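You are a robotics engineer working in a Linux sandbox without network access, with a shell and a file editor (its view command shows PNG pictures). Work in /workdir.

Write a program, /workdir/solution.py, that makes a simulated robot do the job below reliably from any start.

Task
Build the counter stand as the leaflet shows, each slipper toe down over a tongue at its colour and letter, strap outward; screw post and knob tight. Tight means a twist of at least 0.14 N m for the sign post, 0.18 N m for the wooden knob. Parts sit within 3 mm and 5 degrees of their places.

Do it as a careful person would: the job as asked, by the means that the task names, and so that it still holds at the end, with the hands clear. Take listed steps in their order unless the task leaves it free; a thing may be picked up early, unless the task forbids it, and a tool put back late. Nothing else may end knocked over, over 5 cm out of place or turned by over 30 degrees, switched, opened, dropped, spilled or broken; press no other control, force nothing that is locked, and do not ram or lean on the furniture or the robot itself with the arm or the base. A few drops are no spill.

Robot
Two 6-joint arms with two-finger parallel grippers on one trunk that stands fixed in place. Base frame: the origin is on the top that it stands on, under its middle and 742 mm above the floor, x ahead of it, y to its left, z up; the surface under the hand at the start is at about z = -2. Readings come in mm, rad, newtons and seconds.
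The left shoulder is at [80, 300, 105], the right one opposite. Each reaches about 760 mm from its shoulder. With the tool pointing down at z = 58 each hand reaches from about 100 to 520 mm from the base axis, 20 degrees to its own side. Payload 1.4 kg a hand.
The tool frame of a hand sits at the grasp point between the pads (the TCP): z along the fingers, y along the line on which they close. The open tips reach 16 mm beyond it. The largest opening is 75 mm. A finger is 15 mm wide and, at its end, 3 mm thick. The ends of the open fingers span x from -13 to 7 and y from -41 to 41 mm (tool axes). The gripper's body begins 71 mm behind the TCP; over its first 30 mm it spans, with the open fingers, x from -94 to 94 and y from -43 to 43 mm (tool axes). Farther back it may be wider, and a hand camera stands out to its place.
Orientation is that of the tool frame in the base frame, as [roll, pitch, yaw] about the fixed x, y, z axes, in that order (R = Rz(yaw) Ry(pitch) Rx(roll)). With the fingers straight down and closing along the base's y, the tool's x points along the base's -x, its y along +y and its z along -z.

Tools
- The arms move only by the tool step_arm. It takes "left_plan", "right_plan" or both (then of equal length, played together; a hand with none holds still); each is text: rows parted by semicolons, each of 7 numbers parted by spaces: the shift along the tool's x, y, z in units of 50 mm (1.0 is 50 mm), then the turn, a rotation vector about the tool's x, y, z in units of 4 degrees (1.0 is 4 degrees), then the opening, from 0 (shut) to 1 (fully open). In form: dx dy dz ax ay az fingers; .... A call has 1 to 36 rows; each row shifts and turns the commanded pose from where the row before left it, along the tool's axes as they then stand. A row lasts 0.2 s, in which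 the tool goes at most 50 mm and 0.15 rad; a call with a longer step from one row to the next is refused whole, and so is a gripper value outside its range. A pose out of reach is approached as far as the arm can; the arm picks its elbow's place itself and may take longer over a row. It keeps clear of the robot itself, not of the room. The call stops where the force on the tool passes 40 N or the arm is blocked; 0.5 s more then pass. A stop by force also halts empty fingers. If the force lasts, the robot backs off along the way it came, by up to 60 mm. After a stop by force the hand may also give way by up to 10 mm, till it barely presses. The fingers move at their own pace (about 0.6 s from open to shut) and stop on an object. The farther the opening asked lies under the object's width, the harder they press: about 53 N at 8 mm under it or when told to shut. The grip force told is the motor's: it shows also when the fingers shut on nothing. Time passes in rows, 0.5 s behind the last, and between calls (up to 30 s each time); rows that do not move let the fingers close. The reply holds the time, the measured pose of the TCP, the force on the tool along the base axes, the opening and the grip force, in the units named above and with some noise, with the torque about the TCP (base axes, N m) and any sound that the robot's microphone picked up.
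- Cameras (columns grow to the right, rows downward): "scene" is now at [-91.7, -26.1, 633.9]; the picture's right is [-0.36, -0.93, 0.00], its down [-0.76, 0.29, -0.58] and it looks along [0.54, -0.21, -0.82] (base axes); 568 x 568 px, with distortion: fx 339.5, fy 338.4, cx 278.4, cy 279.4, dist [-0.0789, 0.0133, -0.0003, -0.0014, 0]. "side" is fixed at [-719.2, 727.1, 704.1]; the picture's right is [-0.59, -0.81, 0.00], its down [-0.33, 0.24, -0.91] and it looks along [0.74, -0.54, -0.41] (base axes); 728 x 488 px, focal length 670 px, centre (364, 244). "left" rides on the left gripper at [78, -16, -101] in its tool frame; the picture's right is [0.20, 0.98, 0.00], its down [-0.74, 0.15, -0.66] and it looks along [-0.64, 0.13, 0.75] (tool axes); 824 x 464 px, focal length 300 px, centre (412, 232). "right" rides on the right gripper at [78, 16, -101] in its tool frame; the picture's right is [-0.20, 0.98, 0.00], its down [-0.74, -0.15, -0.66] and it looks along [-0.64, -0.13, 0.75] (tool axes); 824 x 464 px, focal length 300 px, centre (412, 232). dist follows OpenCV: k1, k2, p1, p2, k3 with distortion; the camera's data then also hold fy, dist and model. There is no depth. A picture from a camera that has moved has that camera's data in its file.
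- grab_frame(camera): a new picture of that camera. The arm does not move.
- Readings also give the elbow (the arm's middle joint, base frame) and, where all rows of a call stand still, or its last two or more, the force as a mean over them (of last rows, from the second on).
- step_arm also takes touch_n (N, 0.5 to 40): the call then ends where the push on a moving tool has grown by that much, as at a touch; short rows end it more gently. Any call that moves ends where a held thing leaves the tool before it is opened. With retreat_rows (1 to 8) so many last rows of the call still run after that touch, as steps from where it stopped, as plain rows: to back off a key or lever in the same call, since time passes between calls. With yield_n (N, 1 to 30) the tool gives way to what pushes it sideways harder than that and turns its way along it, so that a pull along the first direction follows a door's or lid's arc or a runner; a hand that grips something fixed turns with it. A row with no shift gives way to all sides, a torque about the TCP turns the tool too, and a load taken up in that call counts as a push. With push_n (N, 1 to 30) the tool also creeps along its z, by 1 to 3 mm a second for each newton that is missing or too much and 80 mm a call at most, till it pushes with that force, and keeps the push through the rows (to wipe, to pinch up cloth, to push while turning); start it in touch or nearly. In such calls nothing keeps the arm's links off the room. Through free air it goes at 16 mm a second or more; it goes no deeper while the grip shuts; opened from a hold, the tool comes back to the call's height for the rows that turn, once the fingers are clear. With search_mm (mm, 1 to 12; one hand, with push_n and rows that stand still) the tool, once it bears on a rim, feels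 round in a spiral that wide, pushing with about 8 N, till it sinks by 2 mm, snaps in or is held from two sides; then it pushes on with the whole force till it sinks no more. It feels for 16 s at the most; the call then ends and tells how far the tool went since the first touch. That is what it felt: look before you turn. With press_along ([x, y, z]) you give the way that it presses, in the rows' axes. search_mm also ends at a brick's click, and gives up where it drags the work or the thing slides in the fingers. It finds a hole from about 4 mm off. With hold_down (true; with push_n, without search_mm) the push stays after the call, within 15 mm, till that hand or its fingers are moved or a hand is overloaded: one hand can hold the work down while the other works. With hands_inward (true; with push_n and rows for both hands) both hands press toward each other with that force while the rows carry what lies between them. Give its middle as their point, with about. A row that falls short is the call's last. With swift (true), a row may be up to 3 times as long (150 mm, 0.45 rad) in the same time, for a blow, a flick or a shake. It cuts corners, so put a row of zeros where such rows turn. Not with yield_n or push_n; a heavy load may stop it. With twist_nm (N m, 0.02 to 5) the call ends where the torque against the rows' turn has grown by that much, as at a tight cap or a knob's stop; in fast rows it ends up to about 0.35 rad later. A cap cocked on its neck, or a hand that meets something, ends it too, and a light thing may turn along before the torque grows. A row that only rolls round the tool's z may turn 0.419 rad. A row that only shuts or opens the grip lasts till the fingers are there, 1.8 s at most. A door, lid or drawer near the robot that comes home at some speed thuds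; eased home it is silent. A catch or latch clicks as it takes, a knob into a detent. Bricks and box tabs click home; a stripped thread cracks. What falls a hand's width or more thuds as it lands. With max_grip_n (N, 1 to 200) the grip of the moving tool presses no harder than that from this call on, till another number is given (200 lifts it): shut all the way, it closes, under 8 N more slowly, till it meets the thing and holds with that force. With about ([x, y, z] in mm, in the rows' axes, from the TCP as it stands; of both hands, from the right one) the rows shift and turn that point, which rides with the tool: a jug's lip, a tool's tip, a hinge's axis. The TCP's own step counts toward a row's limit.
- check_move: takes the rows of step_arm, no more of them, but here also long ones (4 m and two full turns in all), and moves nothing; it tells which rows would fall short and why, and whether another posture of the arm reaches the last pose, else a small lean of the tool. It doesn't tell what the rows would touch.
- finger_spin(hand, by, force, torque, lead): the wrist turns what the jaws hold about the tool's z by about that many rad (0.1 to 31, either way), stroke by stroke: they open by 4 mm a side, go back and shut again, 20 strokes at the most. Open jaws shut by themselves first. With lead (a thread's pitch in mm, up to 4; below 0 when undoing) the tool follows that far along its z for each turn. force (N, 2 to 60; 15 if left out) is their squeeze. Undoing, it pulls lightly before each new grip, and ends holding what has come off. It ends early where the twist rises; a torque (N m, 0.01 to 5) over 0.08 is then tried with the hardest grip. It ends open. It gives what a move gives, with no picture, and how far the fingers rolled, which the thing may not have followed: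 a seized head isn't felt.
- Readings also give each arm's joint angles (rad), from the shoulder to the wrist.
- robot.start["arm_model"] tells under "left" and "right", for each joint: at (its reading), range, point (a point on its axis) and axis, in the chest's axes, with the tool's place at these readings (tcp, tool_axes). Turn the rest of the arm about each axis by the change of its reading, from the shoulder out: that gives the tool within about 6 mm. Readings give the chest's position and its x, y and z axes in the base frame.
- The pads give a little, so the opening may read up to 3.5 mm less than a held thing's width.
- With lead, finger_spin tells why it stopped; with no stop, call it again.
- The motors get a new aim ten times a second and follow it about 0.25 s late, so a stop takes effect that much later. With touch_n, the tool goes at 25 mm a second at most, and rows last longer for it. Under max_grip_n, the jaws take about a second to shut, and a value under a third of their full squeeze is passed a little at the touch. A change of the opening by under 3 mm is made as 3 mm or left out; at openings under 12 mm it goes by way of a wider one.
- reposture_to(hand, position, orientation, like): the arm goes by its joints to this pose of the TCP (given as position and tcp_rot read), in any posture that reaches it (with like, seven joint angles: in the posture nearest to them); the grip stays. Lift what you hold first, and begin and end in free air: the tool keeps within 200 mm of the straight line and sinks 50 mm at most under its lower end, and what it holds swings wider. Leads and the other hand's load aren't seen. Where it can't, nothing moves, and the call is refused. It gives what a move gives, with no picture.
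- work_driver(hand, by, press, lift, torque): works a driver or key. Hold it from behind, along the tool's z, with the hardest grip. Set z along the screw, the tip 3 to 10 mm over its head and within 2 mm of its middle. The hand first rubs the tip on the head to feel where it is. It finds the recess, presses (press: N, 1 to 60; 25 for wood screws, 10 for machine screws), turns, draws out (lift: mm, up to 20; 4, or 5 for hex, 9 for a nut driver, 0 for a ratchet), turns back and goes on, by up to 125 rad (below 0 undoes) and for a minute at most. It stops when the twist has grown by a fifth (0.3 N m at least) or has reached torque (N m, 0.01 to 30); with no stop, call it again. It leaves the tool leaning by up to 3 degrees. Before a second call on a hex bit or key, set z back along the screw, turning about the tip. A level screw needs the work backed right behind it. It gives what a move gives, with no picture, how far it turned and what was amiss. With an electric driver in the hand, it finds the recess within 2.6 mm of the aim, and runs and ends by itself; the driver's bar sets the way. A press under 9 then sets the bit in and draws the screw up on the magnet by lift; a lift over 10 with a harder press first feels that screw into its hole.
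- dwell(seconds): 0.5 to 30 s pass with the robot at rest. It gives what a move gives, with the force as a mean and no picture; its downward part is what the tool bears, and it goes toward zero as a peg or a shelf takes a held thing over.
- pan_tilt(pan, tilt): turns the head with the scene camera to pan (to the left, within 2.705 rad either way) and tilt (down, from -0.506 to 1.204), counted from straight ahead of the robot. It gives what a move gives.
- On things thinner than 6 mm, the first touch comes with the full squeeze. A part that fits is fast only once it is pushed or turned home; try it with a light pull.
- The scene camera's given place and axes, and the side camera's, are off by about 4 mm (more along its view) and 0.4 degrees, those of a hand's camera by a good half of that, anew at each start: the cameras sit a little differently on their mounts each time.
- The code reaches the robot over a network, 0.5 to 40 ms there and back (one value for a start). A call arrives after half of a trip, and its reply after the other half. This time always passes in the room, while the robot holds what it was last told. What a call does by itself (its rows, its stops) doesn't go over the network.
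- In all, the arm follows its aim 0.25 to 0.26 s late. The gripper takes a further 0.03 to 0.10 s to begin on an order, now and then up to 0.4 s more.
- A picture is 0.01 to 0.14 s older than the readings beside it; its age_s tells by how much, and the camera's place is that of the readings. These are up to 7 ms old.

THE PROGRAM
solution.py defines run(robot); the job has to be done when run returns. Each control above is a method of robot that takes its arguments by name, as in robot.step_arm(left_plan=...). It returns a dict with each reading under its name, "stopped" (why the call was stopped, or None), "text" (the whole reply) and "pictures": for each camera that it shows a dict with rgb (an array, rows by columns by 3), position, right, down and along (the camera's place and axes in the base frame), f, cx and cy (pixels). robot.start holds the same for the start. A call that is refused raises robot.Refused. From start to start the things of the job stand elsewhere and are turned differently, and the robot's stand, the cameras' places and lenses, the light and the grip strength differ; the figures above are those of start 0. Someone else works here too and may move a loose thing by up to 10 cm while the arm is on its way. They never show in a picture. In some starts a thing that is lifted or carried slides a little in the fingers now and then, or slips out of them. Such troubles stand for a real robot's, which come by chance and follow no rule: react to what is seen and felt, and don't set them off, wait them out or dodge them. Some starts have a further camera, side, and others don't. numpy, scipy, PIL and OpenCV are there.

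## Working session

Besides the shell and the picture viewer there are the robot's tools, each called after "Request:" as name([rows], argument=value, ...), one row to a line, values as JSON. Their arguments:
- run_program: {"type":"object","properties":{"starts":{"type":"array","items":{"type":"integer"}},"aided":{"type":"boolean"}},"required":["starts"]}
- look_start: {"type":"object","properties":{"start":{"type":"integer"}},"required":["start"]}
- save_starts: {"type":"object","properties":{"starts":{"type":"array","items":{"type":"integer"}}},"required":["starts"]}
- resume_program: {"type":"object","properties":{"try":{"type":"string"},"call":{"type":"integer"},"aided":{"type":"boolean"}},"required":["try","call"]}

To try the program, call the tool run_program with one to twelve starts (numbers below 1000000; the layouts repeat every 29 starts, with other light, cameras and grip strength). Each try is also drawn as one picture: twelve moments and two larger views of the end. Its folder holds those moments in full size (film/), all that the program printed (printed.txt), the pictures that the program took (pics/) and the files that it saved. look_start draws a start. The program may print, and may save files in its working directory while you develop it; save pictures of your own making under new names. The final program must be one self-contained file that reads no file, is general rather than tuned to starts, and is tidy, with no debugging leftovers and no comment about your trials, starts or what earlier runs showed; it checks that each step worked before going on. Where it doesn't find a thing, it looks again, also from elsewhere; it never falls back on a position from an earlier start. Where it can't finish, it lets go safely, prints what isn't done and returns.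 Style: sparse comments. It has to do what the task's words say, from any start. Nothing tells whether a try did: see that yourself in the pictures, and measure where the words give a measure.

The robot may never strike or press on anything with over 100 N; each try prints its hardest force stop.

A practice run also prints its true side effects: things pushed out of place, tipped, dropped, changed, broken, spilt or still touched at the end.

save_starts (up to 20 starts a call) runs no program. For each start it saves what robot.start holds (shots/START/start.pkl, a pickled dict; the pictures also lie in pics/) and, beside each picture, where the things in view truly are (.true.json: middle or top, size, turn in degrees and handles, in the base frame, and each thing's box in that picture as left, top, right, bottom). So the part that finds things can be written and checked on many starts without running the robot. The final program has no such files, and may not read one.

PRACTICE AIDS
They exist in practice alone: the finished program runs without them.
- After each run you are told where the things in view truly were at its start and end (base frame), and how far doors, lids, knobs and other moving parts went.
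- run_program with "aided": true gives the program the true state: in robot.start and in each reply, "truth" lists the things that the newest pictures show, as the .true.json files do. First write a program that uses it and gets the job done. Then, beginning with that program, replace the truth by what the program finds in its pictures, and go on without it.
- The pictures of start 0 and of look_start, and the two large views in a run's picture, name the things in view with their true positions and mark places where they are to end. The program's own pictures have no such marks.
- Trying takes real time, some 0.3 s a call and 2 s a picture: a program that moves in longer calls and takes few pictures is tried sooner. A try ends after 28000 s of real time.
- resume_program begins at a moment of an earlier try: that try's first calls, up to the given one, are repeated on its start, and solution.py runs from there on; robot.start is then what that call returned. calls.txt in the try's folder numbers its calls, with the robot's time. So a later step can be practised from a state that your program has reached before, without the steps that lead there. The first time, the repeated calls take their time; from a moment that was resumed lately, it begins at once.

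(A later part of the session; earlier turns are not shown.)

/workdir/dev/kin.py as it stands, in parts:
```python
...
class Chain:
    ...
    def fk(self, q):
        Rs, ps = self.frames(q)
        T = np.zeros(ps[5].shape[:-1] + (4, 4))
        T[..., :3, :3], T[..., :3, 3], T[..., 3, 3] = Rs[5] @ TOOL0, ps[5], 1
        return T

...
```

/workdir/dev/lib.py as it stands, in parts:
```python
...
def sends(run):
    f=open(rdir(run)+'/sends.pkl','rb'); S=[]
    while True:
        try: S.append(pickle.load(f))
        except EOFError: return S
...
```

```bash
cd /workdir/dev; cat parts.py; sed -n 135,148p job.py
```

```text
# The loose parts: looks, bulk, and the ways in which a hand can take them.

MAKESHIFT = 20.0  # cost of a grasp that only serves to move a thing to a better spot


def fan(point, closing, first, angles, width, cost=0.0):
    """Grasps at one point, the hand swung round the line on which it closes, with its camera on either side."""
    closing = np.array(closing, float)
    return [(pose(axes(rot(closing * a * DEG) @ first, closing * s), point), width, cost) for a in angles for s in (1, -1)]


def above(G, width, level=0.0, up=UP):
    """The grasp drawn back till fingers that come from above keep clear of the level."""
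    fingers = hand_balls(min(width + 10, 75))[len(PALM_BALLS):]
    low, back = (at(G, fingers[:, :3]) @ up - fingers[:, 3]).min(), up - (G[:3, 1] @ up) * G[:3, 1]
    return shifted(G, np.clip((level + 2 - low) / np.linalg.norm(back), 0, 18) * unit(back)) if G[:3, 2] @ up < -0.2 else G


class Thing:
    lift, weight = 16.0, 0.1
    soft, squeeze, give = False, 200, 6
    swings = pad = ()
    rests = [np.eye(4)]
    seats = {}
    spread = [5, 5, 0.8, 0.1, 0.1, 5]
    play = [0.2, 0.2, 2, 0.1, 0.1, 0.1], np.eye(4)
    vagueness = variance([0.1, 0.1, 0.2, 0.1, 0.1, 0.3])

    def __init__(self, name, colour, pieces, bulk, cloud, grasps):
        self.name, self.colour, self.bulk, self.cloud = name, colour, bulk, cloud
        self.T = self.hand = self.grip = self.source = self.home = None
        self.mounted = self.lost = self.fallen = self.rough = False
        self.glimpses, self.drags = [], 0
        self.shape(pieces)
        if grasps:
            hands = np.array([np.column_stack([at(G, hand_balls(w + 18)[:, :3]), hand_balls(w, 7)[:, 3]]) for G, w, _ in grasps])
            clear = np.min([(solid_distance(s, hands[..., :3]) - hands[..., 3]).min(1) for s in bulk], 0) > 7
            clear |= np.array([cost for _, _, cost in grasps]) >= MAKESHIFT
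            self.grasps, self.widths, self.costs = (np.array(a)[clear] for a in zip(*grasps))
            self.misses = np.zeros((2, len(self.grasps)))
            traits = self.grasps[:, 2] if self.swings else self.grasps.reshape(-1, 16)
            self.kinds = np.unique(traits.round(3) + 0.0, return_index=True, return_inverse=True, axis=0)[1:]

    def shape(self, pieces):
        self.pieces = pieces
        self.points = np.vstack([P for _, P in pieces])
        self.middle = (self.points.min(0) + self.points.max(0)) / 2
        self.outline = silhouette(pieces, min(2.5, np.ptp(self.points, axis=0).max() / 30))

    def squash(self, G, share):
        pass

    def gripped(self, G, width):
        """Fingers that close askew turn a thing square to themselves; gives that move and the width between them."""
        return np.eye(4), width

    def solids(self, T):
        return [(T @ S, half, round_) for S, half, round_ in self.bulk]

    def balls(self, T):
        return np.column_stack([at(T, self.cloud[:, :3]), self.cloud[:, 3]])

    def level_axes(self, T):
        return pose(T[:3, :3].T, self.middle)

    def rising(self):
        return self.T[:3, 2] if self.T[2, 2] > 0.99 else UP

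    @property
    def place(self):
        return self.hand.T @ self.grip if self.hand else self.T


class Tongue(Thing):
    lift = 28.0
    pad = [0, 0, 95]
    spread = [2, 2, 0.8, 0.5, 0.5, 1]
    play = [0.3, 0.3, 3, 2, 1, 0.7], pose(p=[0, 0, 11])
    rests = [pose(rx(90 * DEG), 2 * UP)]

    def __init__(self, name):
        a = np.linspace(0, np.pi, 17)
        face = np.vstack([[[-18, 0], [18, 0]], np.column_stack([18 * np.cos(a), 104 + 18 * np.sin(a)])])
        P = np.array([[x, y, z] for x, z in face for y in (-2, 2)])
        swings, grasps = range(-130, 131, 10), []
        for flat, edge, cost in ((103, 93, 0), (72, 64, 0.4), (28, 24, 1)):
            grasps += fan([0, 0, flat], [0, 1, 0], -UP, swings, 4, cost) + fan([0, 0, edge], [1, 0, 0], -UP, swings, 36, cost)
        for z, up in ((z, np.array([0, s, 0.0])) for z in (28, 90) for s in (1, -1)):
            grasps += [(above(G, 36, -2, up), 36, 4) for G, _, _ in fan([0, 0, z] + 6 * up, [1, 0, 0], -up, range(-70, 71, 10), 36)]
        bulk = [box(pose(p=[0, 0, 52]), [18, 2, 52]), drum(pose(rx(90 * DEG), [0, 0, 104]), 18, -2, 2)]
        cloud = np.vstack([balls([x, 0, 7], [x, 0, 110], 11, 8) for x in (-10, 10)])
        super().__init__(name, "wood", [("wood", P)], bulk, cloud, grasps)


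class Slipper(Thing):
    """Origin under the middle of the sole, y toward the toe; the figures are those of a right foot."""

    soft, squeeze, give, weight = True, 6.5, 22, 0.25
    pad = [0, -50, 9]
    rests = [np.eye(4), pose(ry(np.pi) @ rx(-19 * DEG), 44 * UP), pose(ry(np.pi) @ rx(22 * DEG), 48 * UP),
             pose(ry(90 * DEG), 31 * UP), pose(ry(-90 * DEG), 31 * UP)]
    play = [2, 2, 2, 4, 3, 4], pose(p=[0, 65, 15])
    vagueness = variance([0.3, 0.3, 0.3, 0.3, 0.5, 0.3])
    SOLE = [[-10.2, -81.6], [10.9, -81.3], [22.9, -73.2], [28.2, -58.4], [28.7, -32.1], [30.5, -12.2], [32.9, 8.1],
            [33.6, 27.6], [31.8, 51.1], [24.4, 67.6], [12.6, 78.5], [-3.9, 82.4], [-20, 77.6], [-30.1, 64.2],
            [-32.6, 46.7], [-33.1, 23.7], [-31.2, 4.3], [-28.2, -14.7], [-27.2, -36.6], [-27.2, -60.7], [-21.8, -73.6]]
    FLANK = [[4.9, 0.1, 0.2], [1.7, 3.3, 3.6], [0.9, 8.7, 8.1], [1.3, 15.9, 14.4], [2.4, 18.5, 16.6]]
    ARCHES = [[[-28.8, -5.1, 17.1], [-29, 4.6, 23.8], [-26.5, 4.4, 36.7], [-15.9, 6.8, 46.6], [0.2, 7.1, 48.5],
               [15.5, 7.6, 45.8], [26.9, 5.1, 35.5], [30.3, 2.2, 24.8], [30, -6, 16.8]],
              [[-30.7, 14.2, 15], [-30.3, 14.5, 24.1], [-26.6, 13, 34.7], [0, 12, 40], [25.4, 13.1, 34.1],
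               [31.1, 14.3, 24.4], [30.8, 14, 15]],
              [[-31.5, 40, 14.1], [-30.3, 40.2, 21.4], [-25.9, 40.5, 29.4], [-15.1, 40, 33.1], [22.2, 40.2, 28.2],
               [29.8, 40.9, 21.7], [31.1, 40.1, 14.4]],
              [[-27.2, 61.6, 14.9], [-28, 60, 20.2], [-21.4, 59.4, 26.2], [-12.4, 58.8, 28.3], [-2, 57.3, 29.4],
               [7.7, 56.1, 28.9], [18.2, 54.9, 26.4], [26.7, 54.8, 20.5], [25.6, 56.4, 15.5]]]

    def __init__(self, name, colour):
        grasps = []
        for y, width, cost in ((-58, 54, 0), (-36, 55.5, 0.1), (-16, 57, 0.3), (22, 64, 0.8), (42, 64, 1)):
            grasps += fan([0.4, y, 10], [1, 0, 0], -UP, range(0, 360, 10), width, cost)
        grasps = [(above(G, width), width, cost) for G, width, cost in grasps]
        section = np.vstack([P[np.abs(P[:, 1] - 8) < 10] for _, P in self.model(colour, "R")]) - [0, 8, 19]
        for closing in (ry(a * DEG)[:, 0] for a in range(20, 180, 20)):
            reach = section @ closing
            middle = [0, 8, 19] + closing * (reach.min() + reach.max()) / 2
            grasps += fan(middle, closing, [0, 1, 0], [*range(-150, -20, 20), *range(30, 160, 20)], round(np.ptp(reach)), MAKESHIFT + 3)
        for a in range(-100, 101, 10):
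            grasps += fan([0, -54, 9.2] - 16 * polar((90 + a) * DEG), UP, [0, 1, 0], [a], 18.4, 0.3)
        bulk = [box(pose(p=[0, -27, 9]), [28, 27, 9]), drum(pose(p=[0, -54, 0]), 27.5, 0, 18.5),
                drum(pose(p=[-1, 51, 0]), 30, 0, 17), box(pose(p=[0, 26, 12]), [32, 28, 12]),
                box(pose(rx(-21 * DEG), [0, 29, 28]), [25, 27, 11])]
        cloud = np.vstack([balls([x, -63, 9], [x, 62, 9], 17, 7) for x in (-13, 13)] + [[[0, 18, 22, 32], [0, 40, 14, 26]]])
        super().__init__(name, colour, self.model(colour, None), bulk, cloud, grasps)
        self.foot, self.rightness, self.strain = None, 0.0, np.eye(4)

    def wear(self, foot):
        self.foot = foot
        self.shape([(colour, at(self.strain, P)) for colour, P in self.model(self.colour, foot)])

    def squash(self, G, share):
        """The foam narrows as a whole along the line on which the fingers close."""
        self.strain = G @ np.diag([1, share, 1, 1]) @ inv(G)
        self.wear(self.foot)

    @classmethod
    def model(cls, colour, foot):
        edge = smooth(cls.SOLE, True)
        t = np.roll(edge, -1, 0) - np.roll(edge, 1, 0)
        inward = t[:, ::-1] * [-1, 1] / np.linalg.norm(t, axis=1, keepdims=True)
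        sole = np.vstack([np.column_stack([edge + inward * d, np.interp(edge[:, 1], [-80, 80], z)]) for d, *z in cls.FLANK])
        y = np.tile(edge[:, 1], len(cls.FLANK))
        strap = np.vstack([smooth(a, False) for a in cls.ARCHES])
        pieces = [P - [0.2, 0, 0] for P in (sole[y < -4], sole[y > -16], strap)]
        if not foot:
            pieces = [P + np.outer(np.interp(P[:, 1], [35, 60, 82], [0, 1.6, 4]), [1, 0, 0]) for P in pieces]
        return [(colour, P * [-1 if foot == "L" else 1, 1, 1]) for P in pieces]


def round_grasps(heights, swings, width, turns=24):
    return [g for z, cost in heights for a in np.arange(turns) * 2 * np.pi / turns
            for g in fan([0, 0, z], polar(a), -UP, swings, width, cost)]


class Post(Thing):
    lift, weight = 26.0, 1.0
    swings = (45, 60, 75, 90)
    rests = [pose(p=14 * UP), np.eye(4), pose(rx(90 * DEG), 12.5 * UP)]

    def __init__(self):
        pieces = [("wood", lathe([(12.5, 14), (12.5, 190)]))]
        bulk = [drum(pose(), 12.5, 0, 190), drum(pose(), 4, 190, 251)]
        cloud = np.vstack([balls([0, 0, 8], [0, 0, 184], 15, 12), balls([0, 0, 203], [0, 0, 247], 7, 5)])
        super().__init__("post", "wood", pieces, bulk, cloud, round_grasps([(174, 0), (100, 1)], self.swings, 25))


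class Sign(Thing):
    weight = 0.5
    play = [0.5, 0.5, 3, 0.5, 0.5, 4], np.eye(4)
    rests = [np.eye(4), pose(rx(90 * DEG), 10 * UP), pose(ry(90 * DEG), 60 * UP)]

    def __init__(self):
        grasps = []
        for x in (-40, 0, 40):
            grasps += fan([x, 0, 34], [0, 1, 0], -UP, range(-180, 180, 10), 20, abs(x) / 200)
            grasps += fan([x, 0, 25], UP, [0, 1, 0], range(0, 360, 15), 50, 1)
            for skew in (-40, -20, 20, 40):
                grasps += fan([x, 0, 42], polar((90 + skew) * DEG), -UP, range(-70, 71, 20), 20 + abs(skew), MAKESHIFT + abs(skew) / 10)
        cloud = np.vstack([balls([-49, 0, z], [49, 0, z], 17, 6) for z in (12, 38)])
        super().__init__("sign", "pink", [("pink", corners([-60, -10, 0], [60, 10, 50]))],
                         [box(pose(p=[0, 0, 25]), [60, 10, 25])], cloud, grasps)

    def gripped(self, G, width):
        if abs(G[1, 1]) < 0.5:
            return np.eye(4), width
        return pose(rz(np.arctan(-G[0, 1] / G[1, 1])), G[:3, 3]) @ pose(p=-G[:3, 3]), 20


class Knob(Thing):
    swings = (0.1, 15, 30, 38, 45, 52, 60, 75, 90)
    rests = [np.eye(4), pose(rx(np.pi), 28 * UP), pose(rx(75 * DEG), 10.7 * UP), pose(rx(90 * DEG), 16 * UP)]

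    def __init__(self):
        head = lathe([(11, 14), (16, 18), (16, 25), (15, 27), (12.5, 28)])
        grasps = [(G @ pose(p=-5 * UP), width, cost) for G, width, cost in round_grasps([(22, 0)], self.swings, 32)]
        super().__init__("knob", "wood", [("wood", head), ("wood", lathe([(11, 0), (11, 15)]))], [drum(pose(), 16, 0, 28)],
                         np.array([[0, 0, 16, 20.0]]), grasps + round_grasps([(27, 1)], (49, 58, 64), 32))


class Rack(Thing):
    SEATS = [pose(p=[0, y, 5]) for y in range(-100, 101, 40)]

    def __init__(self, tongues):
        super().__init__("rack", "wood", [("wood", corners([-30, -120, 0], [30, 120, 22]))],
                         [box(pose(p=[0, 0, 11]), [30, 120, 11])], balls([0, -100, 11], [0, 100, 11], 30, 3), None)
        self.fill(dict(zip(tongues, self.SEATS)))

    def fill(self, seats):
        self.seats = seats
        self.shape(self.pieces[:1] + [("wood", at(T, tongue.points)) for tongue, T in seats.items()])
        self.outline = silhouette(self.pieces[:1] + [(None, at(T, corners([-19, -5, 15], [19, 5, 122]))) for T in seats.values()])


class Leaflet(Thing):
    def __init__(self):
        board = at(LEAFLET_LEAN, corners([0, -210, 0], [1, 210, 303]))
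        bulk = [box(LEAFLET_LEAN @ pose(p=[0, 0, 152]), [4, 213, 154]), box(pose(p=[100, 0, 0]), [100, 213, 4])]
        super().__init__("leaflet", "light", [("light", board)], bulk, None, None)
            note("threading", miss, arm.force)
            self.check_held(slipper, STEADY, tongue)
            miss = at(inv(over(58, 19.5)), at(slipper.place, [0, 57, 20])) - [0, 57, 20]
            note("threaded", miss)
            if miss[1] > -8 and abs(miss[2]) < 7:
                break
            arm.line(shifted(arm.T, (50 + miss[1]) * UP), 5)
        else:
            raise Trouble("the %s does not go over its tongue" % slipper.name)
        height = 114 - goal.rise
        self.move(slipper, [over((58 + height) / 2, 20), over(height + 1, 20.5, 2.5)], 4)
        note("lowered", offset(slipper, over(0, 20.5)), arm.force)
        self.release(slipper, way)
        self.mount(slipper, over(0, 20.5))
```

```bash
cd /workdir/dev; cat scout.py; cat t15.py devtools.py lg.sh build.sh
```

```text
# Finding the things: roughly with the head's camera, then closely with a hand's.

class Scout:
    def __init__(self, rig):
        self.rig = rig

    def scene(self, pan, tilt=0.85):
        rig = self.rig
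        rig.call("pan_tilt", pan=float(pan), tilt=float(tilt))
        pic = rig.robot.grab_frame(camera="scene")["pictures"]["scene"]
        view = View(pic)
        view.T = rig.head @ view.told
        view.arm, view.balls = None, tuple(map(np.concatenate, zip(*(arm.balls() for arm in rig.arms))))
        rig.record(view, pic, None)  # DEV
        return view

    def level(self, thing, p):
        rig, rack = self.rig, self.rig.things["rack"]
        on_rack = not rack.seats and rack.T is not None and (np.abs(at(inv(rack.T), p)[:2]) < [25, 115]).all()
        return rig.floor + BASE_H * (np.hypot(*at(inv(rig.cal.base()), p)[:2]) < BASE_R) + 22 * (on_rack and thing is not rack)

    def evidence(self, view, thing):
        """For each pixel, how much it speaks for or against the thing; other things and the robot tell nothing."""
        rig, known = self.rig, view.hidden.astype(np.uint8)
        others = [t for t in rig.things.values() if t.T is not None and not t.lost and t is not thing]
        hulls = [at(t.place, P) for t in others if t not in thing.seats for _, P in t.pieces[:3]]
        hulls += [at(rig.cal.base(), patch(k, 94, 118, 24, 5)[0]) for k in range(6) if thing.colour in (PLACES[k][0], "wood")]
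        for C in (at(inv(view.T), P) for P in hulls):
            view.hide(C, 2, known)
        C, radii = at(inv(view.T), view.balls[0]), view.balls[1]
        for uv, c, r in zip(view.pixels(C), C, radii):
            if c[2] > 60 and np.abs(uv).max() < 2000:
                cv2.circle(known, uv.astype(int).tolist(), int(view.f[0] * r / c[2]), 1, -1)
        spots = view.on_level(np.mgrid[0:view.w:8, 0:view.h:8].T, rig.floor + 20)
        near = np.min([np.linalg.norm(spots - arm.chain.foot, axis=1) for arm in rig.arms], 0) < 800 + 1.6 * thing.points[:, 2].max()
        near = 1 if thing.hand else cv2.resize(near.reshape(-(-view.h // 8), -1).astype(np.float32), (view.w, view.h))
        return np.where(known, 0, 2 * view.map(thing.colour) * near - 1).astype(np.float32)

    def seek(self, thing, view, around=None):
        """The best fit of the thing anywhere in the picture, or within around of its last place; None if it isn't there."""
        evidence, tried, fits = self.evidence(view, thing), [], []
        if around:
            uv = view.project(at(thing.T, thing.middle) + corners([-1] * 3, [1] * 3) * (around + np.ptp(thing.points, axis=0).max() / 2))
            (u0, v0), (u1, v1) = np.clip([uv.min(0), uv.max(0)], 0, 9999).astype(int)
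            window, evidence = evidence[v0:v1, u0:u1], np.minimum(evidence, 0)
            evidence[v0:v1, u0:u1] = window
        taken = [at(t.T, t.middle) for t in self.loose() if t.colour == thing.colour and t.rough and not t.lost and t is not thing]
        spread = [8, 8, 6, 10, 10, 8] if thing.fallen else [6, 6, 1, 0.1, 0.1, 8]
        for _, T in guesses(view, thing, evidence, thing.rests if thing.fallen else thing.rests[:1], lambda p: self.level(thing, p)):
            middle = at(T, thing.middle)
            if around and np.linalg.norm(middle - at(thing.T, thing.middle)) > around or any(np.linalg.norm(middle - p) < 55 for p in taken):
                continue
            if len(tried) < (12 if thing.fallen else 4) and all(far > 20 or turn > 0.6 for far, turn in (apart(T, S) for S in tried)):
                tried.append(T)
                fit = self.rig.fit(thing, view, T, variance(spread, thing.level_axes(T)), 8 if view.arm else 3)
                fit.value = agreement(view, thing, fit.T, evidence)[0] * fit.share
                fits.append(fit)
        note("  seek", thing.name, *("%.2f/%.2f" % (f.value, f.share) for f in fits))
        return max((fit for fit in fits if fit.share > 0.55 and fit.value > 0.18), key=lambda fit: fit.value, default=None)

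    def put(self, thing, T):
        thing.T, thing.lost = T, False
        for tongue, seat in thing.seats.items():
            tongue.T, tongue.lost = T @ seat, False
        if isinstance(thing, Post) and not thing.fallen:
            self.rig.fixed["block"] = [drum(T, 36, -14, 0)]

    def locate(self, thing, views, around=None):
        fits = [(fit, view) for view in views for fit in [self.seek(thing, view, around)] if fit]
        if fits:
            fit, view = max(fits, key=lambda f: f[0].value)
            self.put(thing, fit.T)
            thing.rough = not view.arm or fit.value < 0.4 or np.linalg.norm(at(fit.T, thing.middle) - view.T[:3, 3]) > 430
            if not thing.rough:
                self.study(thing, view)
        return bool(fits)

    def study(self, thing, view):
        """What only shows from close by: a slipper's foot, the lean of each tongue, the top of a fallen sign."""
        rig = self.rig
        if isinstance(thing, Slipper) and not thing.fallen:
            fits = {}
            for foot in "RL":
                thing.wear(foot)
                fits[foot] = rig.fit(thing, view, thing.T, variance([3, 3, 1.5, 0.3, 0.3, 3]))
            thing.rightness += fits["R"].sharp - fits["L"].sharp
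            thing.wear("R" if thing.rightness > 0 else "L")
            thing.T = rig.fit(thing, view, thing.T, variance([3, 3, 0.5, 0.1, 0.1, 3])).T
            note("foot", thing.name, fits["R"].sharp, fits["L"].sharp, thing.T[:3, 3], view.T[:3, 3] - thing.T[:3, 3])
        for tongue, seat in thing.seats.items():
            upright = thing.T @ pose(p=[0, 40 * np.floor(seat[1, 3] / 40) + 20, 5])
            fits = [rig.fit(tongue, view, upright @ pose(rx(lean * DEG), [0, 0.15 * lean, 0]), variance([0.5, 1.2, 0.3, 0.7, 0.2, 0.3]), 4)
                    for lean in (-3, 0, 3)]
            tongue.T = max(fits, key=lambda fit: fit.met).T
            note("lean", tongue.name, *(fit.share for fit in fits), untwist(inv(upright) @ tongue.T) * [1, 1, 1, 57, 57, 57])
        if thing.seats:
            thing.fill({tongue: inv(thing.T) @ tongue.T for tongue in thing.seats})
        if isinstance(thing, Sign) and thing.fallen:
            eye = at(inv(thing.T), view.T[:3, 3])
            P = np.mgrid[-38:39:2, 0:1, 28:40:2].reshape(3, -1).T + [0, 10 * np.sign(eye[1]), 0]
            poses = [thing.T, thing.T @ pose(ry(np.pi), 50 * UP)]
            pink = [sample(view.hsv[..., 1], view.project(at(T, P))[None]).mean() for T in poses]
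            thing.T, thing.rough = poses[np.argmin(pink)], abs(unit(eye)[1]) < 0.35 or np.ptp(pink) < 0.02
            note("sign text", *pink)

    def views_of(self, thing, count=4, near=210, facing=None):
        """Pictures of the thing from a free hand, each from another side."""
        rig, used, steep = self.rig, [], 0.92 if isinstance(thing, Slipper) and not thing.mounted else 0.7
        points, middle = at(thing.T, corners(thing.points.min(0), thing.points.max(0))), at(thing.T, thing.middle)
        inner, names = at(thing.T, thing.points[::len(thing.points) // 24 + 1]), [t.name for t in (thing, *thing.seats)]
        for _ in range(count):
            options = []
            for arm in (arm for arm in rig.arms if not arm.held):
                q, C = (a[:400] for a in arm.viewpoints(points, near, 400, 22, 85, count=20000))
                clear = arm.space(alone=not arm.other.held).clearance(q, 32) > 31 if len(q) else []
                q, eyes = q[clear], C[clear, :3, 3]
                far = np.linalg.norm(middle - eyes, axis=1)
                rays = (middle - eyes) / far[:, None]
                cost = far / 150 + np.abs(rays[:, 2] + steep) * 3 + travel(q, arm.q) / 1500
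                cost += [4 * (1 - rig.visible(eye, inner, arm.other.balls(), names, thing.colour).mean()) for eye in eyes]
                cost += sum(3 * np.maximum(rays @ ray, 0) ** 4 for ray in used) + (0 if facing is None else 4 * np.abs(rays @ facing))
                options.append((cost.min(initial=99), arm, q, cost))
            for _, arm, q, cost in sorted(options, key=lambda o: o[0]):
                if len(q):
                    self.give_way(arm, q[cost.argmin()], 45)
                if arm.take_best(q, cost, 30):
                    view = arm.look()
                    rig.sight_base(view)
                    view.T = arm.camera()
                    used.append(unit(middle - view.T[:3, 3]))
                    yield view
                    break

    def give_way(self, arm, postures, gap):
        if not arm.other.held and ball_gaps(*arm.balls(postures), *arm.other.balls()).min() < gap:
            arm.other.park()

    def loose(self):
        rack = self.rig.things["rack"]
        return [t for t in self.rig.things.values() if not (t.mounted or t.hand or t in rack.seats or isinstance(t, Leaflet))]

    def inspect(self, thing, around=130):
        for view in self.views_of(thing, 3, facing=thing.T[:3, 1] if thing.seats else None):
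            for other in self.loose():
                if other.rough and other is not thing and isinstance(other, (Sign, Post, Knob)) and not other.lost:
                    if view.arm.frames(at(other.T, other.points)):
                        self.locate(other, [view], 40)
            leaflet = self.rig.things["leaflet"]
            if leaflet.rough and np.linalg.norm(leaflet.T[:3, 3] - view.T[:3, 3]) < 450:
                fit = self.rig.fit(leaflet, view, leaflet.T, variance([6, 6, 0.5, 0.1, 0.3, 1.5]), 10)
                note("leaflet", fit.met, fit.share, fit.x)
                if fit.met > 80 and fit.share > 0.5:
                    leaflet.T, leaflet.rough = fit.T, False
            if self.locate(thing, [view], around) and not thing.rough:
                if thing.fallen:
                    self.measure(thing, [4, 4, 4, 6, 6, 6], pose(p=thing.middle), [view])
                return True
        thing.rough = thing.lost
        return False

    def measure(self, thing, spread, pivot=np.eye(4), views=(), count=1):
        """Settle the pose of a thing at rest by pictures from several sides."""
        self.rig.loosen(thing, spread, pivot)
        seen = sum(self.rig.sight(thing, view).ok for view in views)
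        for view in self.views_of(thing, count + 2, 170):
            seen += self.rig.sight(thing, view).ok
            if seen >= count + len(views):
                break
        return seen > 0

    def overview(self):
        """Pictures of the whole table, with the free arms swung out of the way."""
        arms = [arm for arm in self.rig.arms if not arm.held]
        for arm in arms:
            arm.park()
            arm.follow([arm.q, np.array([-2.4 * arm.chain.side, 0.45, 0.75, 1.45, 0, 0])])
        views = [self.scene(pan) for pan in (0.8, 0, -0.8)]
        for arm in arms:
            arm.follow([arm.q, arm.parked()])
        return views

    def glance(self, thing):
        """See with the head's camera whether something has been moved, and if so look at it closely."""
        view = self.scene(np.clip(heading(thing.T[:3, 3] + self.rig.cal.base()[:3, 3]), -0.8, 0.8))
        moved = []
        for other in self.loose():
            fit = not other.lost and not other.fallen and self.seek(other, view, 140)
            if fit and fit.value > 0.3:
                middle = at(fit.T, other.middle)
                if min(np.linalg.norm(middle - p) for p in [at(other.T, other.middle), *other.glimpses]) > 30:
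                    note("MOVED", other.name, fit.T[:3, 3] - other.T[:3, 3])
                    other.glimpses.append(middle)
                    self.put(other, fit.T)
                    other.rough = True
                    moved.append(other)
        for other in moved:
            self.make_sure(other)
        return bool(moved)

    def find(self, thing):
        """Look where it was last known, then over the whole table with the head, then all over it with the hands."""
        thing.lost = True
        if thing.T is not None and self.inspect(thing, 250):
            return
        if thing.T is not None and self.locate(thing, self.overview()) and self.inspect(thing):
            return
        spots = np.array([[x, y, self.rig.floor] for x in (100, 400) for y in (-540, -320, -100, 100, 320, 540)])
        last = thing.T[:3, 3] if thing.T is not None else [0, 700 * np.sign(self.rig.cal.base()[1, 3]), 0]
        for spot in sorted(spots, key=lambda p: np.linalg.norm(p - last)):
            thing.T, thing.lost = pose(p=spot) @ thing.rests[-1], True
            if self.locate(thing, list(self.views_of(thing, 1, 360))) and self.inspect(thing):
                return
        thing.T, thing.lost = None, True
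        raise Trouble("the %s is nowhere to be seen" % thing.name)

    def survey(self):
        rig = self.rig
        for arm in rig.arms:
            arm.fold()
        views = self.overview()
        if not self.find_stand(views) and not self.find_stand([self.scene(pan, 0.7) for pan in (0.3, -0.3)]):
            raise Trouble("the base is nowhere to be seen")
        for thing in self.loose():
            thing.lost = not self.locate(thing, views)
        ends = np.vstack([at(T, corners(-half, half)) for group in rig.solids().values() for T, half, _ in group])
        rig.fixed["bounds"] = [box(pose(p=[ends[:, 0].max() + 150, 0, 400]), [100, 1200, 600])]
        for s in (1, -1):
            edge = max((s * ends[:, 1]).max(), 350)
            rig.fixed["bounds"] += [box(pose(p=[400, s * (edge + far), 0]), [800, 300, high]) for far, high in ((470, 120), (700, 900))]
        for arm in rig.arms[::-1]:
            arm.other.park()
            for gap in (75, 0):
                arm.jaws(gap)
                arm.fit_mount()
            before = rig.cal.base()
            rig.calibrate(arm, 6)
            change = rig.cal.base() @ inv(before)
            rig.head = change @ rig.head
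            for thing in self.loose() + [rig.things["leaflet"]]:
                if thing.T is not None:
                    self.put(thing, change @ thing.T)
        for thing in self.loose():
            self.make_sure(thing)
        feet = [at(t.T, t.points) for t in self.loose()] + [at(rig.cal.base(), ring(BASE_R, 0, 12)[0]), corners([20, -345, 0], [100, 345, 0])]
        rig.table = ConvexHull(np.vstack(feet)[:, :2]).equations

    def make_sure(self, thing):
        if thing.lost or thing.rough and not self.inspect(thing):
            self.find(thing)

    def find_stand(self, views):
        rig, plane, turns = self.rig, pose(p=[400, 0, BASE_H - 3]), np.arange(0, 360, 6) * DEG
        _, T, view = max(((*seek_base(view, plane, 400, turns, 4), view) for view in views), key=lambda f: f[0])
        fit = Fit(base_outline([]), view, T, variance([6, 6, 2, 0.3, 0.3, 4]), 3)
        if fit.share < 0.5:
            return False
        rig.cal.set_base(fit.T, [8, 8, 4, 0.03])
        value, T = max((seek_leaflet(view, rig.floor, rig.rng) for view in views), key=lambda f: f[0])
        note("stand", fit.share, "leaflet", value, T[:3, 3], heading(T[:3, 0]))
        if value > 0.18:
            rig.things["leaflet"].T, rig.things["leaflet"].rough = T, True
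        return True
def run(robot):
    rig = restore(robot) if '_CP' in globals() else Rig(robot)
    job = Job(rig); done = getattr(rig, 'done', 0); th = rig.things
    job.tongues, job.slippers = ({k: th[n] for k, n in d.items()} for d in getattr(rig, 'jobstate', ({}, {})))
    for i, (name, step, a) in enumerate(job.steps()):
        if i < done: continue
        rig.tag, rig.done, rig.jobstate = name, i, [{k: t.name for k, t in d.items()} for d in (job.tongues, job.slippers)]
        checkpoint(rig, '%s cpu %d' % (name, time.process_time()))
        reason = job.attempt(step, a)
        if i > 5 and i != 7: true(rig, name.split()[1] if i > 13 or i == 6 else name.split()[3])
        if reason: print('STOP', name, reason); break
    job.clear_hands(); note('END'); true(rig)

# ---- development only ----
import pickle, os, time, traceback
_LOG = open('log.txt', 'w'); _RIG = []
def _f(x):
    if isinstance(x, np.ndarray): return '[' + ' '.join(('%.1f' if np.abs(x).max() > 1.01 else '%.2f') % v for v in x.ravel()) + ']'
    if isinstance(x, (float, np.floating)): return '%.2f' % x
    return str(x)
def note(*a):
    if a[0] == 'TROUBLE' and _RIG: checkpoint(_RIG[0])
    _LOG.write('%6.1f ' % (_RIG[0].reply['time_s'] if _RIG else 0) + ' '.join(map(_f, a)) + '\n'); _LOG.flush()
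class _Count:
    def __init__(s, r): s._r = r; s.n = 0; s.truth = r.start.get('truth'); s.start = r.start; s.Refused = r.Refused
    def __getattr__(s, k):
        f = getattr(s._r, k)
        def g(**a):
            s.n += 1
            r = f(**a)
            if r.get('truth'): s.truth = r['truth']
            for key in r:
                if key not in s.start and not any(w in key for w in ('mean force', 'joints allow', 'taken', 'truth', 'in reach')): note('   reply:', key, r[key])
            return r
        return g
_init = Rig.__init__
def _init2(self, robot, pics=None):
    robot = _Count(robot)
    if pics: robot.start = dict(robot.start, pictures={k: dict(p, rgb=np.full(p['rgb'], 99, np.uint8)) for k, p in pics.items()})
    _init(self, robot); _RIG[:] = [self]; os.makedirs('views', exist_ok=True); self.tag = ''
Rig.__init__ = _init2
def _record(self, view, pic, arm):
    n = view.n = self.robot.n
    p = dict(pic); p['rgb'] = cv2.imencode('.jpg', p['rgb'], [cv2.IMWRITE_JPEG_QUALITY, 98, cv2.IMWRITE_JPEG_SAMPLING_FACTOR, cv2.IMWRITE_JPEG_SAMPLING_FACTOR_444])[1]
    pickle.dump(dict(pic=p, T=view.T, cam=arm.name if arm else 'scene', base=self.cal.base(), tag=self.tag, truth=self.robot.truth, cast=arm.cast if arm else None,
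        arms={a.name: dict(T=a.T, q=a.q, mount=a.mount(), gap=a.gap) for a in self.arms},
        things={k: dict(T=t.T, grip=t.grip, hand=t.hand.name if t.hand else None, foot=getattr(t, 'foot', None)) for k, t in self.things.items()}), open('views/%04d.pkl' % n, 'wb'))
    note('  pic', n, arm.name if arm else 'scene', self.tag)
Rig.record = _record
def tget(n): return [t for t in _RIG[0].robot.truth if n in t['name']]
def tpose(t): return pose(rz(t['yaw'] * DEG), t['centre'])
def safe(f):
    def g(robot):
        try: f(robot)
        except BaseException:
            t = traceback.format_exc(); note(t); print('CRASH', t[-400:])
    return g
_send = Arm.send; _SENDS = open('sends.pkl', 'wb')
def _send2(self, aims, rest=1, **o):
    a0, r0 = self.aim.copy(), self.reading.copy()
    r = _send(self, aims, rest, **o)
    pickle.dump(dict(arm=self.name, n=self.rig.robot.n, a0=a0, r0=r0, aims=np.array(aims), aim=self.aim, reading=self.reading, F=self.force, M=self.torque, o=o, stop=r, text=self.rig.reply['text'], gap=self.gap), _SENDS); _SENDS.flush()
    return r
Arm.send = _send2

def _state(o, skip): return {k: v for k, v in vars(o).items() if k not in skip}
def checkpoint(rig, label=''):
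    d = dict(cal=vars(rig.cal), rig=_state(rig, ('robot', 'cal', 'arms', 'things', 'reply', 'resting', 'views')),
             arms=[dict(_state(a, ('rig', 'chain', 'motors', 'drive', 'blank', 'held')), drive=vars(a.drive)) for a in rig.arms],
             things={k: dict(_state(t, ('outline', 'hand', 'hands', 'grasps', 'widths', 'costs', 'pieces', 'points', 'bulk', 'cloud', 'kinds', 'misses')), kind=type(t).__name__, seats={o.name: T for o, T in t.seats.items()}, hand=t.hand and t.hand.name) for k, t in rig.things.items()})
    pickle.dump(d, open('cp%d.pkl' % rig.robot.n, 'wb')); note('CHECKPOINT', rig.robot.n, label)
def restore(robot):
    import base64, zlib
    d = pickle.loads(zlib.decompress(base64.b64decode(_CP))); rig = Rig(robot, d['pics']); rig.robot.n = d['n']; rig.robot.truth = rig.robot.truth or []
    vars(rig.cal).update(d['cal']); vars(rig).update(d['rig'])
    for a, s in zip(rig.arms, d['arms']): vars(a.drive).update(s.pop('drive')); vars(a).update(s); a.set_limits(); a.chain.stance = a.stance(); note('restored', a.name, (a.reading - (a.read(robot.start) or a.reading)) * 1000)
    for k, s in d['things'].items():
        kind, hand = s.pop('kind'), s.pop('hand')
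        t = rig.things[k]; seats = s.pop('seats'); s.pop('misses', 0)
        vars(t).update(s)
        if kind == 'Slipper': t.wear(t.foot)
        if kind == 'Rack': t.fill({rig.things[n]: T for n, T in seats.items()})
        if hand: t.hand = rig.arms[hand == 'right']; t.hand.held = t
    return rig
# sh lg.sh RUN [t0 t1]
for r in /workdir/runs/$1; do echo $r; awk -v a=${2:-0} -v b=${3:-99999} '$1+0>=a && $1+0<=b' $r/log.txt | grep -v " pic \| base \| sight \| settle \|restored\|reply: stopped\| watch \| seek \| lean \| foot \| mount \| leaflet \| bring " | sed "s,; the commanded pose is now the measured one,,; s,(.* hand): ,," | cut -c1-150 | grep -v "^   *File\|^      "; done
cd /workdir/dev; for f in geo kin plan vis models parts see arm scout carry job; do [ -f $f.py ] && { cat $f.py; echo; echo; }; done > ../solution.py; cat devtools.py ttrue.py "$@" >> ../solution.py; echo "run = safe(run)" >> ../solution.py; python3 -m py_compile ../solution.py
```

```bash
cd /workdir/dev; ls ../runs | tail -8; sh lg.sh 027_start20 440 540 | cut -c1-220 | head -70
```

```text
026_start6
026_start9
027_start10
027_start15
027_start20
027_start22
027_start4
027_start5
/workdir/runs/027_start20
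 457.8 closed 3.00 4 52.00 [-4.0 -2.3 -1.4] [-1.2 -0.4 0.7 0.3 0.0 0.0]
 471.2 feel 1 4
 484.8 slot 0 [-1.2 -0.3 -16.0]
 490.0 MOUNTED tongue 5 [-0.08 0.05 -0.65 0.09 -0.41 0.11]
 491.5 TRUE wooden tongue 1 [82.0 0.0 40.0] yaw 0.00 tilt 0
 491.5 TRUE wooden tongue 5 [79.3 -0.2 40.0] yaw 0.00 tilt 3
 491.5 TRUE wooden tongue 0 [82.3 -0.3 40.0] yaw 0.00 tilt 0
 491.5 TRUE wooden tongue 2 [82.2 -0.9 40.0] yaw -1.00 tilt 0
 491.5 TRUE wooden tongue 3 [81.6 -1.6 40.0] yaw -1.00 tilt 0
 491.5 TRUE wooden tongue 4 [81.3 -0.7 40.0] yaw -1.00 tilt 0
 491.5 CHECKPOINT 286 making room round the stand cpu 38
 492.7 TAKE sign right grasp 314 [40.0 0.0 34.0] [0.64 0.00 -0.77] 20 cost 3.64 0.00
 505.7 closed 19.20 20 51.90 [-1.0 -0.2 -2.5] [0.09 0.72 -0.49 -0.17 0.17 -0.03]
 507.4 PUT DOWN sign [506.4 -278.3 -5.7] 0 3.76
 507.4    reply: heard thud
 518.9 right stopped in row 30 the held thing left the tool
 518.9 CHECKPOINT 299 
 518.9 TROUBLE the sign slipped out of the fingers
 522.4 CHECKPOINT 301 the slipper at orange L cpu 45
 524.1 TAKE orange slipper 2 right grasp 241 [0.4 42.0 18.9] [0.00 -0.50 -0.87] 64.00 cost 5.78 0.00
 535.4 DESYNC left [-28.4 -19.6 5.5 -1.3 17.4 -24.1] 5.79 0.02
```

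```bash
cd /workdir/dev; ls ../runs/027_start20 | head -20; cat ../runs/027_start20/printed.txt | tail -20; grep -n "^ *29[5-9]\|^ *30[01]" ../runs/027_start20/calls.txt | cut -c1-300; cat lib.py
```

```text
calls.txt
cp0.pkl
cp128.pkl
cp158.pkl
cp189.pkl
cp218.pkl
cp247.pkl
cp286.pkl
cp299.pkl
cp301.pkl
cp347.pkl
cp353.pkl
cp361.pkl
cp367.pkl
cp97.pkl
film
film.png
log.txt
pics
printed.txt
STOP the slipper at orange L the orange slipper 2 is not in the hand as expected
295:295 504.6 s step_arm
296:296 505.7 s step_arm
297:297 507.4 s step_arm
298:298 512.0 s check_move
299:299 518.9 s step_arm
300:300 520.1 s step_arm
301:301 522.4 s step_arm
import os,sys,pickle,glob,time
for _f in 'geo kin plan vis models parts see arm scout carry job'.split():
    _p=f'/workdir/dev/{_f}.py'
    if os.path.exists(_p): exec(compile(open(_p).read(),_p,'exec'))
from PIL import Image
np.set_printoptions(precision=2,suppress=True,linewidth=170)
def save(a,name='a'):
    Image.fromarray(np.clip(a,0,255).astype(np.uint8)).save(f'/workdir/v/{name}.jpg',quality=92)
def tile(ims,cols):
    h=max(i.shape[0] for i in ims);w=max(i.shape[1] for i in ims)
    M=np.zeros(((len(ims)+cols-1)//cols*h,cols*w,3),np.uint8)
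    for k,i in enumerate(ims):
        if i.ndim==2: i=np.dstack([i]*3)
        M[k//cols*h:k//cols*h+i.shape[0],k%cols*w:k%cols*w+i.shape[1]]=np.clip(i,0,255)
    return M
def tget(tr,n): return [t for t in tr if n in t['name']]
def tpose(t): return pose(rz(t['yaw']*DEG),t['centre'])
def draw(v,fit=None,k=0,C=None,outline=None,T=None,S=1,img=None,col=(0,255,0)):
    im=cv2.resize(np.clip(v.rgb*np.where(v.hidden,.8,1)[...,None],0,255).astype(np.uint8),None,fx=S,fy=S,interpolation=cv2.INTER_CUBIC) if img is None else img
    C=v.T if C is None else C
    if T is None and fit is not None: T=fit.T
    def dots(uv,c):
        for u in np.clip((uv+.5)*S-.5,-99,9999): cv2.circle(im,tuple(u.round().astype(int)),1 if S>1 else 0,c,-1)
    if outline:
        M=inv(C)@T
        for g in outline(inv(M)[:3,3]): dots(v.pixels(at(M,g[1])),col)
    if fit is not None: dots(fit.hits,(255,0,0))
    return im
def rdir(run): return sorted(glob.glob(f'/workdir/runs/{run}*'),key=len)[0]
def load(run,n=None):
    f=run if n is None else rdir(run)+f'/views/{n:04d}.pkl'
    d=pickle.load(open(f,'rb')); d['pic']['rgb']=cv2.imdecode(d['pic']['rgb'],1)
    v=View(d['pic'],d['cast']); v.T=d['T']; v.d=d; v.n=int(f[-8:-4])
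    if d['cam']!='scene':
        a=d['arms'][d['cam']]
        for h in hand_hulls(1 if d['cam']=='right' else -1,a['gap']): v.hide(at(inv(a['mount']),h))
    return v
def tagged(run,tag):
    return [f for f in sorted(glob.glob(rdir(run)+'/views/*.pkl')) if tag in pickle.load(open(f,'rb'))['tag']]
def sends(run):
    f=open(rdir(run)+'/sends.pkl','rb'); S=[]
    while True:
        try: S.append(pickle.load(f))
        except EOFError: return S
def plot(series,w=400,h=260,title=''):
    im=np.full((h,w,3),255,np.uint8); X=np.concatenate([s[0] for s in series]);Y=np.concatenate([s[1] for s in series])
    x0,x1,y0,y1=X.min(),X.max()+1e-9,Y.min(),Y.max()+1e-9
    f=lambda x,y:(int(30+(x-x0)/(x1-x0)*(w-40)),int(h-18-(y-y0)/(y1-y0)*(h-36)))
    if y0<0<y1: cv2.line(im,f(x0,0),f(x1,0),(180,180,180))
    for k,s in enumerate(series):
        for x,y in zip(*s[:2]): cv2.circle(im,f(x,y),2,[(255,0,0),(0,0,255),(0,160,0),(200,120,0),(160,0,160),(0,160,160)][k%6],-1)
    for t,p in ((title,(w//3,12)),('%.3g'%y1,(0,20)),('%.3g'%y0,(0,h-20)),('%.3g'%x0,(25,h-3)),('%.3g'%x1,(w-45,h-3))): cv2.putText(im,t,p,0,.38,(0,0,0))
    return im

_TH={}
def mk(k,s):
    if k not in _TH: _TH[k]=Rack([]) if k=='rack' else Tongue(k) if 'tongue' in k else Slipper(k,k.split()[0]) if ' ' in k else globals()[k.capitalize()]()
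    t=_TH[k]
    if s.get('foot'): t.shape(t.model(t.colour,s['foot']))
    return t
def placed(v,k):
    s=v.d['things'][k]; return v.d['arms'][s['hand']]['T']@s['grip'] if s['hand'] else s['T']
def show(run,ns,names=(),cols=2,name='a',scale=1):
    ims=[]
    for n in ns:
        v=load(run,n); im=draw(v,outline=base_outline([]),T=v.d['base'])
        for k in names: im=draw(v,outline=mk(k,v.d['things'][k]).outline,T=placed(v,k),img=im)
        cv2.putText(im,'%d %s'%(n,v.d['cam']),(5,18),0,.6,(255,255,0),2); ims.append(cv2.resize(im,None,fx=scale,fy=scale,interpolation=cv2.INTER_AREA))
    save(tile(ims,cols),name)
def zoom(run,ns,names,centre,half=70,S=4,cols=2,name='a',raw=False):
    ims=[]
    for n in ns:
        v=load(run,n); im=draw(v,S=S) if raw else draw(v,outline=base_outline([]),T=v.d['base'],S=S)
        for k in names: im=draw(v,outline=mk(k,v.d['things'][k]).outline,T=placed(v,k),img=im,S=S)
        c=np.clip(v.project(centre(v)).round().astype(int),half,[v.w-half,v.h-half])
        im=im[(c[1]-half)*S:(c[1]+half)*S,(c[0]-half)*S:(c[0]+half)*S].copy()
        cv2.putText(im,'%d %s'%(n,v.d['cam']),(5,18),0,.6,(255,255,0),2); ims.append(im)
    save(tile(ims,cols),name)
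```

```bash
cd /workdir/runs; grep -h -B2 "left the tool\|slipped" 0[12]*/log.txt | grep -v "pic\|base\|sight" | cut -c1-160 | head -5; for f in 0[12]*/log.txt; do grep -H "left the tool" $f | cut -c1-140 | head -4; done
```

```text
  94.0 closed 23.50 25 52.10 [-3.9 -0.7 -0.2] [-0.59 0.87 -0.15 -0.01 -0.01 0.01]
  94.0    reply: stopped in row 7 (right hand) the held thing left the tool; the commanded pose is now the measured one
  96.0 right stopped in row 7 (right hand): the held thing left the tool; the commanded pose is now the measured one
--
 587.2    reply: stopped in row 2 (right hand) the held thing left the tool; the commanded pose is now the measured one
011_start6/log.txt:  94.0    reply: stopped in row 7 (right hand) the held thing left the tool; the commanded pose is now the measured one
011_start6/log.txt:  96.0 right stopped in row 7 (right hand): the held thing left the tool; the commanded pose is now the measured one
016_start18/log.txt: 587.2    reply: stopped in row 2 (right hand) the held thing left the tool; the commanded pose is now the measured one
016_start18/log.txt: 588.3 right stopped in row 2 (right hand): the held thing left the tool; the commanded pose is now the measured one
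016_start18/log.txt: 602.9    reply: stopped in row 2 (right hand) the held thing left the tool; the commanded pose is now the measured one
016_start18/log.txt: 604.2 right stopped in row 2 (right hand): the held thing left the tool; the commanded pose is now the measured one
022_start3/log.txt: 662.0    reply: stopped in row 2 (left hand) the held thing left the tool; the commanded pose is now the measured one
022_start3/log.txt: 665.5 right stopped in row 2 (left hand): the held thing left the tool; the commanded pose is now the measured one
022_start3/log.txt: 978.4    reply: stopped in row 5 (right hand) the held thing left the tool; the commanded pose is now the measured one
022_start3/log.txt: 981.0 right stopped in row 5 (right hand): the held thing left the tool; the commanded pose is now the measured one
022_start6/log.txt: 806.8    reply: stopped in row 2 (left hand) the held thing left the tool; the commanded pose is now the measured one
022_start6/log.txt: 809.5 right stopped in row 2 (left hand): the held thing left the tool; the commanded pose is now the measured one
022_start6/log.txt: 968.9    reply: stopped in row 2 (right hand) the held thing left the tool; the commanded pose is now the measured one
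022_start6/log.txt: 970.6 left stopped in row 2 (right hand): the held thing left the tool; the commanded pose is now the measured one
024_start26/log.txt: 265.3    reply: stopped in row 7 (right hand) the held thing left the tool; the commanded pose is now the measured one
024_start26/log.txt: 268.4 right stopped in row 7 (right hand): the held thing left the tool; the commanded pose is now the measured one
026_start2/log.txt: 538.7    reply: stopped in row 2 (left hand) the held thing left the tool; the commanded pose is now the measured one
026_start2/log.txt: 542.1 right stopped in row 2 (left hand): the held thing left the tool; the commanded pose is now the measured one
026_start2/log.txt: 565.9    reply: stopped in row 25 (right hand) the held thing left the tool; the commanded pose is now the measured one
026_start2/log.txt: 571.9 right stopped in row 25 (right hand): the held thing left the tool; the commanded pose is now the measured one
026_start4/log.txt: 705.2    reply: stopped in row 2 (right hand) the held thing left the tool; the commanded pose is now the measured one
026_start4/log.txt: 708.2 left stopped in row 2 (right hand): the held thing left the tool; the commanded pose is now the measured one
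026_start6/log.txt: 702.5    reply: stopped in row 2 (right hand) the held thing left the tool; the commanded pose is now the measured one
026_start6/log.txt: 705.3 left stopped in row 2 (right hand): the held thing left the tool; the commanded pose is now the measured one
027_start20/log.txt: 507.4    reply: stopped in row 30 (right hand) the held thing left the tool; the commanded pose is now the measured one
027_start20/log.txt: 518.9 right stopped in row 30 (right hand): the held thing left the tool; the commanded pose is now the measured one
```

```bash
cd /workdir/dev; cat > q.py <<'E'
from lib import *
S=sends('027_start20')
ch=Chain('right')
for s in S:
    if 294<=s['n']<=301:
        print(s['n'],s['arm'],len(s['aims']),s['o'],s['stop'],s['gap'],s['F'])
        if s['n']==299:
            for a in s['aims'][::2]:
                T=ch.fk(a); print('   ',T[:3,3],T[:3,2],T[:3,1])
            print(s['text'][:900])
E
python3 q.py; cat ../runs/027_start20/log.txt | awk '$1>491 && $1<523' | cut -c1-170
```

```text
294 right 9 {} None 36.0 [1.2 0.2 2.4]
295 right 4 {} None 36.0 [-0.1  1.   0.5]
296 right 0 {'max_grip_n': 200} None 19.2 [5.4 1.8 1.4]
297 right 5 {} None 19.2 [-2.7 -0.3 -1.2]
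300 right 0 {} None 9.9 [ 1.8 -0.8  0.6]
301 right 8 {} None 9.9 [ 0.7  0.8 -2.2]
 491.5 TRUE wooden tongue 1 [82.0 0.0 40.0] yaw 0.00 tilt 0
 491.5 TRUE wooden tongue 5 [79.3 -0.2 40.0] yaw 0.00 tilt 3
 491.5 TRUE wooden tongue 0 [82.3 -0.3 40.0] yaw 0.00 tilt 0
 491.5 TRUE wooden tongue 2 [82.2 -0.9 40.0] yaw -1.00 tilt 0
 491.5 TRUE wooden tongue 3 [81.6 -1.6 40.0] yaw -1.00 tilt 0
 491.5 TRUE wooden tongue 4 [81.3 -0.7 40.0] yaw -1.00 tilt 0
 491.5 CHECKPOINT 286 making room round the stand cpu 38
 492.7   pic 288 scene making room round the stand
 492.7   seek rack 0.17/0.67 0.18/0.68
 492.7   seek purple slipper 1 0.21/0.74 0.17/0.63 0.17/0.59 0.17/0.62
 492.7   seek purple slipper 2 0.68/0.72 0.44/0.53 0.03/0.09 0.04/0.12
 492.7   seek teal slipper 1 0.76/0.81 0.43/0.52 0.07/0.18 0.04/0.11
 492.7   seek teal slipper 2 0.46/0.84 0.21/0.46 0.21/0.43 0.14/0.38
 492.7   seek orange slipper 1
 492.7   seek orange slipper 2
 492.7   seek sign 0.79/0.92 0.79/0.92 0.06/0.18 0.06/0.18
 492.7   seek post 0.35/0.95
 492.7   seek knob
 492.7 TAKE sign right grasp 314 [40.0 0.0 34.0] [0.64 0.00 -0.77] 20 cost 3.64 0.00
 499.8   pic 292 scene making room round the stand
 499.8   seek rack 0.18/0.68 0.18/0.69
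 499.8   seek purple slipper 1 0.85/0.94 0.50/0.67 0.25/0.44 0.14/0.29
 499.8   seek purple slipper 2 0.68/0.71 0.47/0.56 0.02/0.06 0.07/0.16
 499.8   seek teal slipper 1 0.80/0.85 0.50/0.60 0.09/0.19 0.05/0.12
 499.8   seek teal slipper 2 0.71/0.75 0.36/0.43 0.11/0.24 0.08/0.17
 499.8   seek orange slipper 1 0.75/0.88 0.47/0.60 0.18/0.35 0.16/0.29
 499.8   seek orange slipper 2
 499.8   seek sign 0.66/0.93 0.66/0.93 0.13/0.33 0.13/0.33
 499.8   seek post 0.29/0.82
 499.8   seek knob 0.60/0.86
 499.8   pic 293 right making room round the stand
 499.8   base right False 0 0.00 [0.00 0.00 0.00 0.00 0.00 0.00 0.00] 2.26
 499.8   sight sign right True 120 0.92 54 [0.9 2.0 1.1 0.1 -0.0 0.0 -0.0] 0.99
 505.7 closed 19.20 20 51.90 [-1.0 -0.2 -2.5] [0.09 0.72 -0.49 -0.17 0.17 -0.03]
 507.4 PUT DOWN sign [506.4 -278.3 -5.7] 0 3.76
 507.4    reply: heard thud
 507.4    reply: stopped in row 30 (right hand) the held thing left the tool; the commanded pose is now the measured one
 518.9 right stopped in row 30 (right hand): the held thing left the tool; the commanded pose is now the measured one
 518.9 CHECKPOINT 299 
 518.9 TROUBLE the sign slipped out of the fingers
 522.4 CHECKPOINT 301 the slipper at orange L cpu 45
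```

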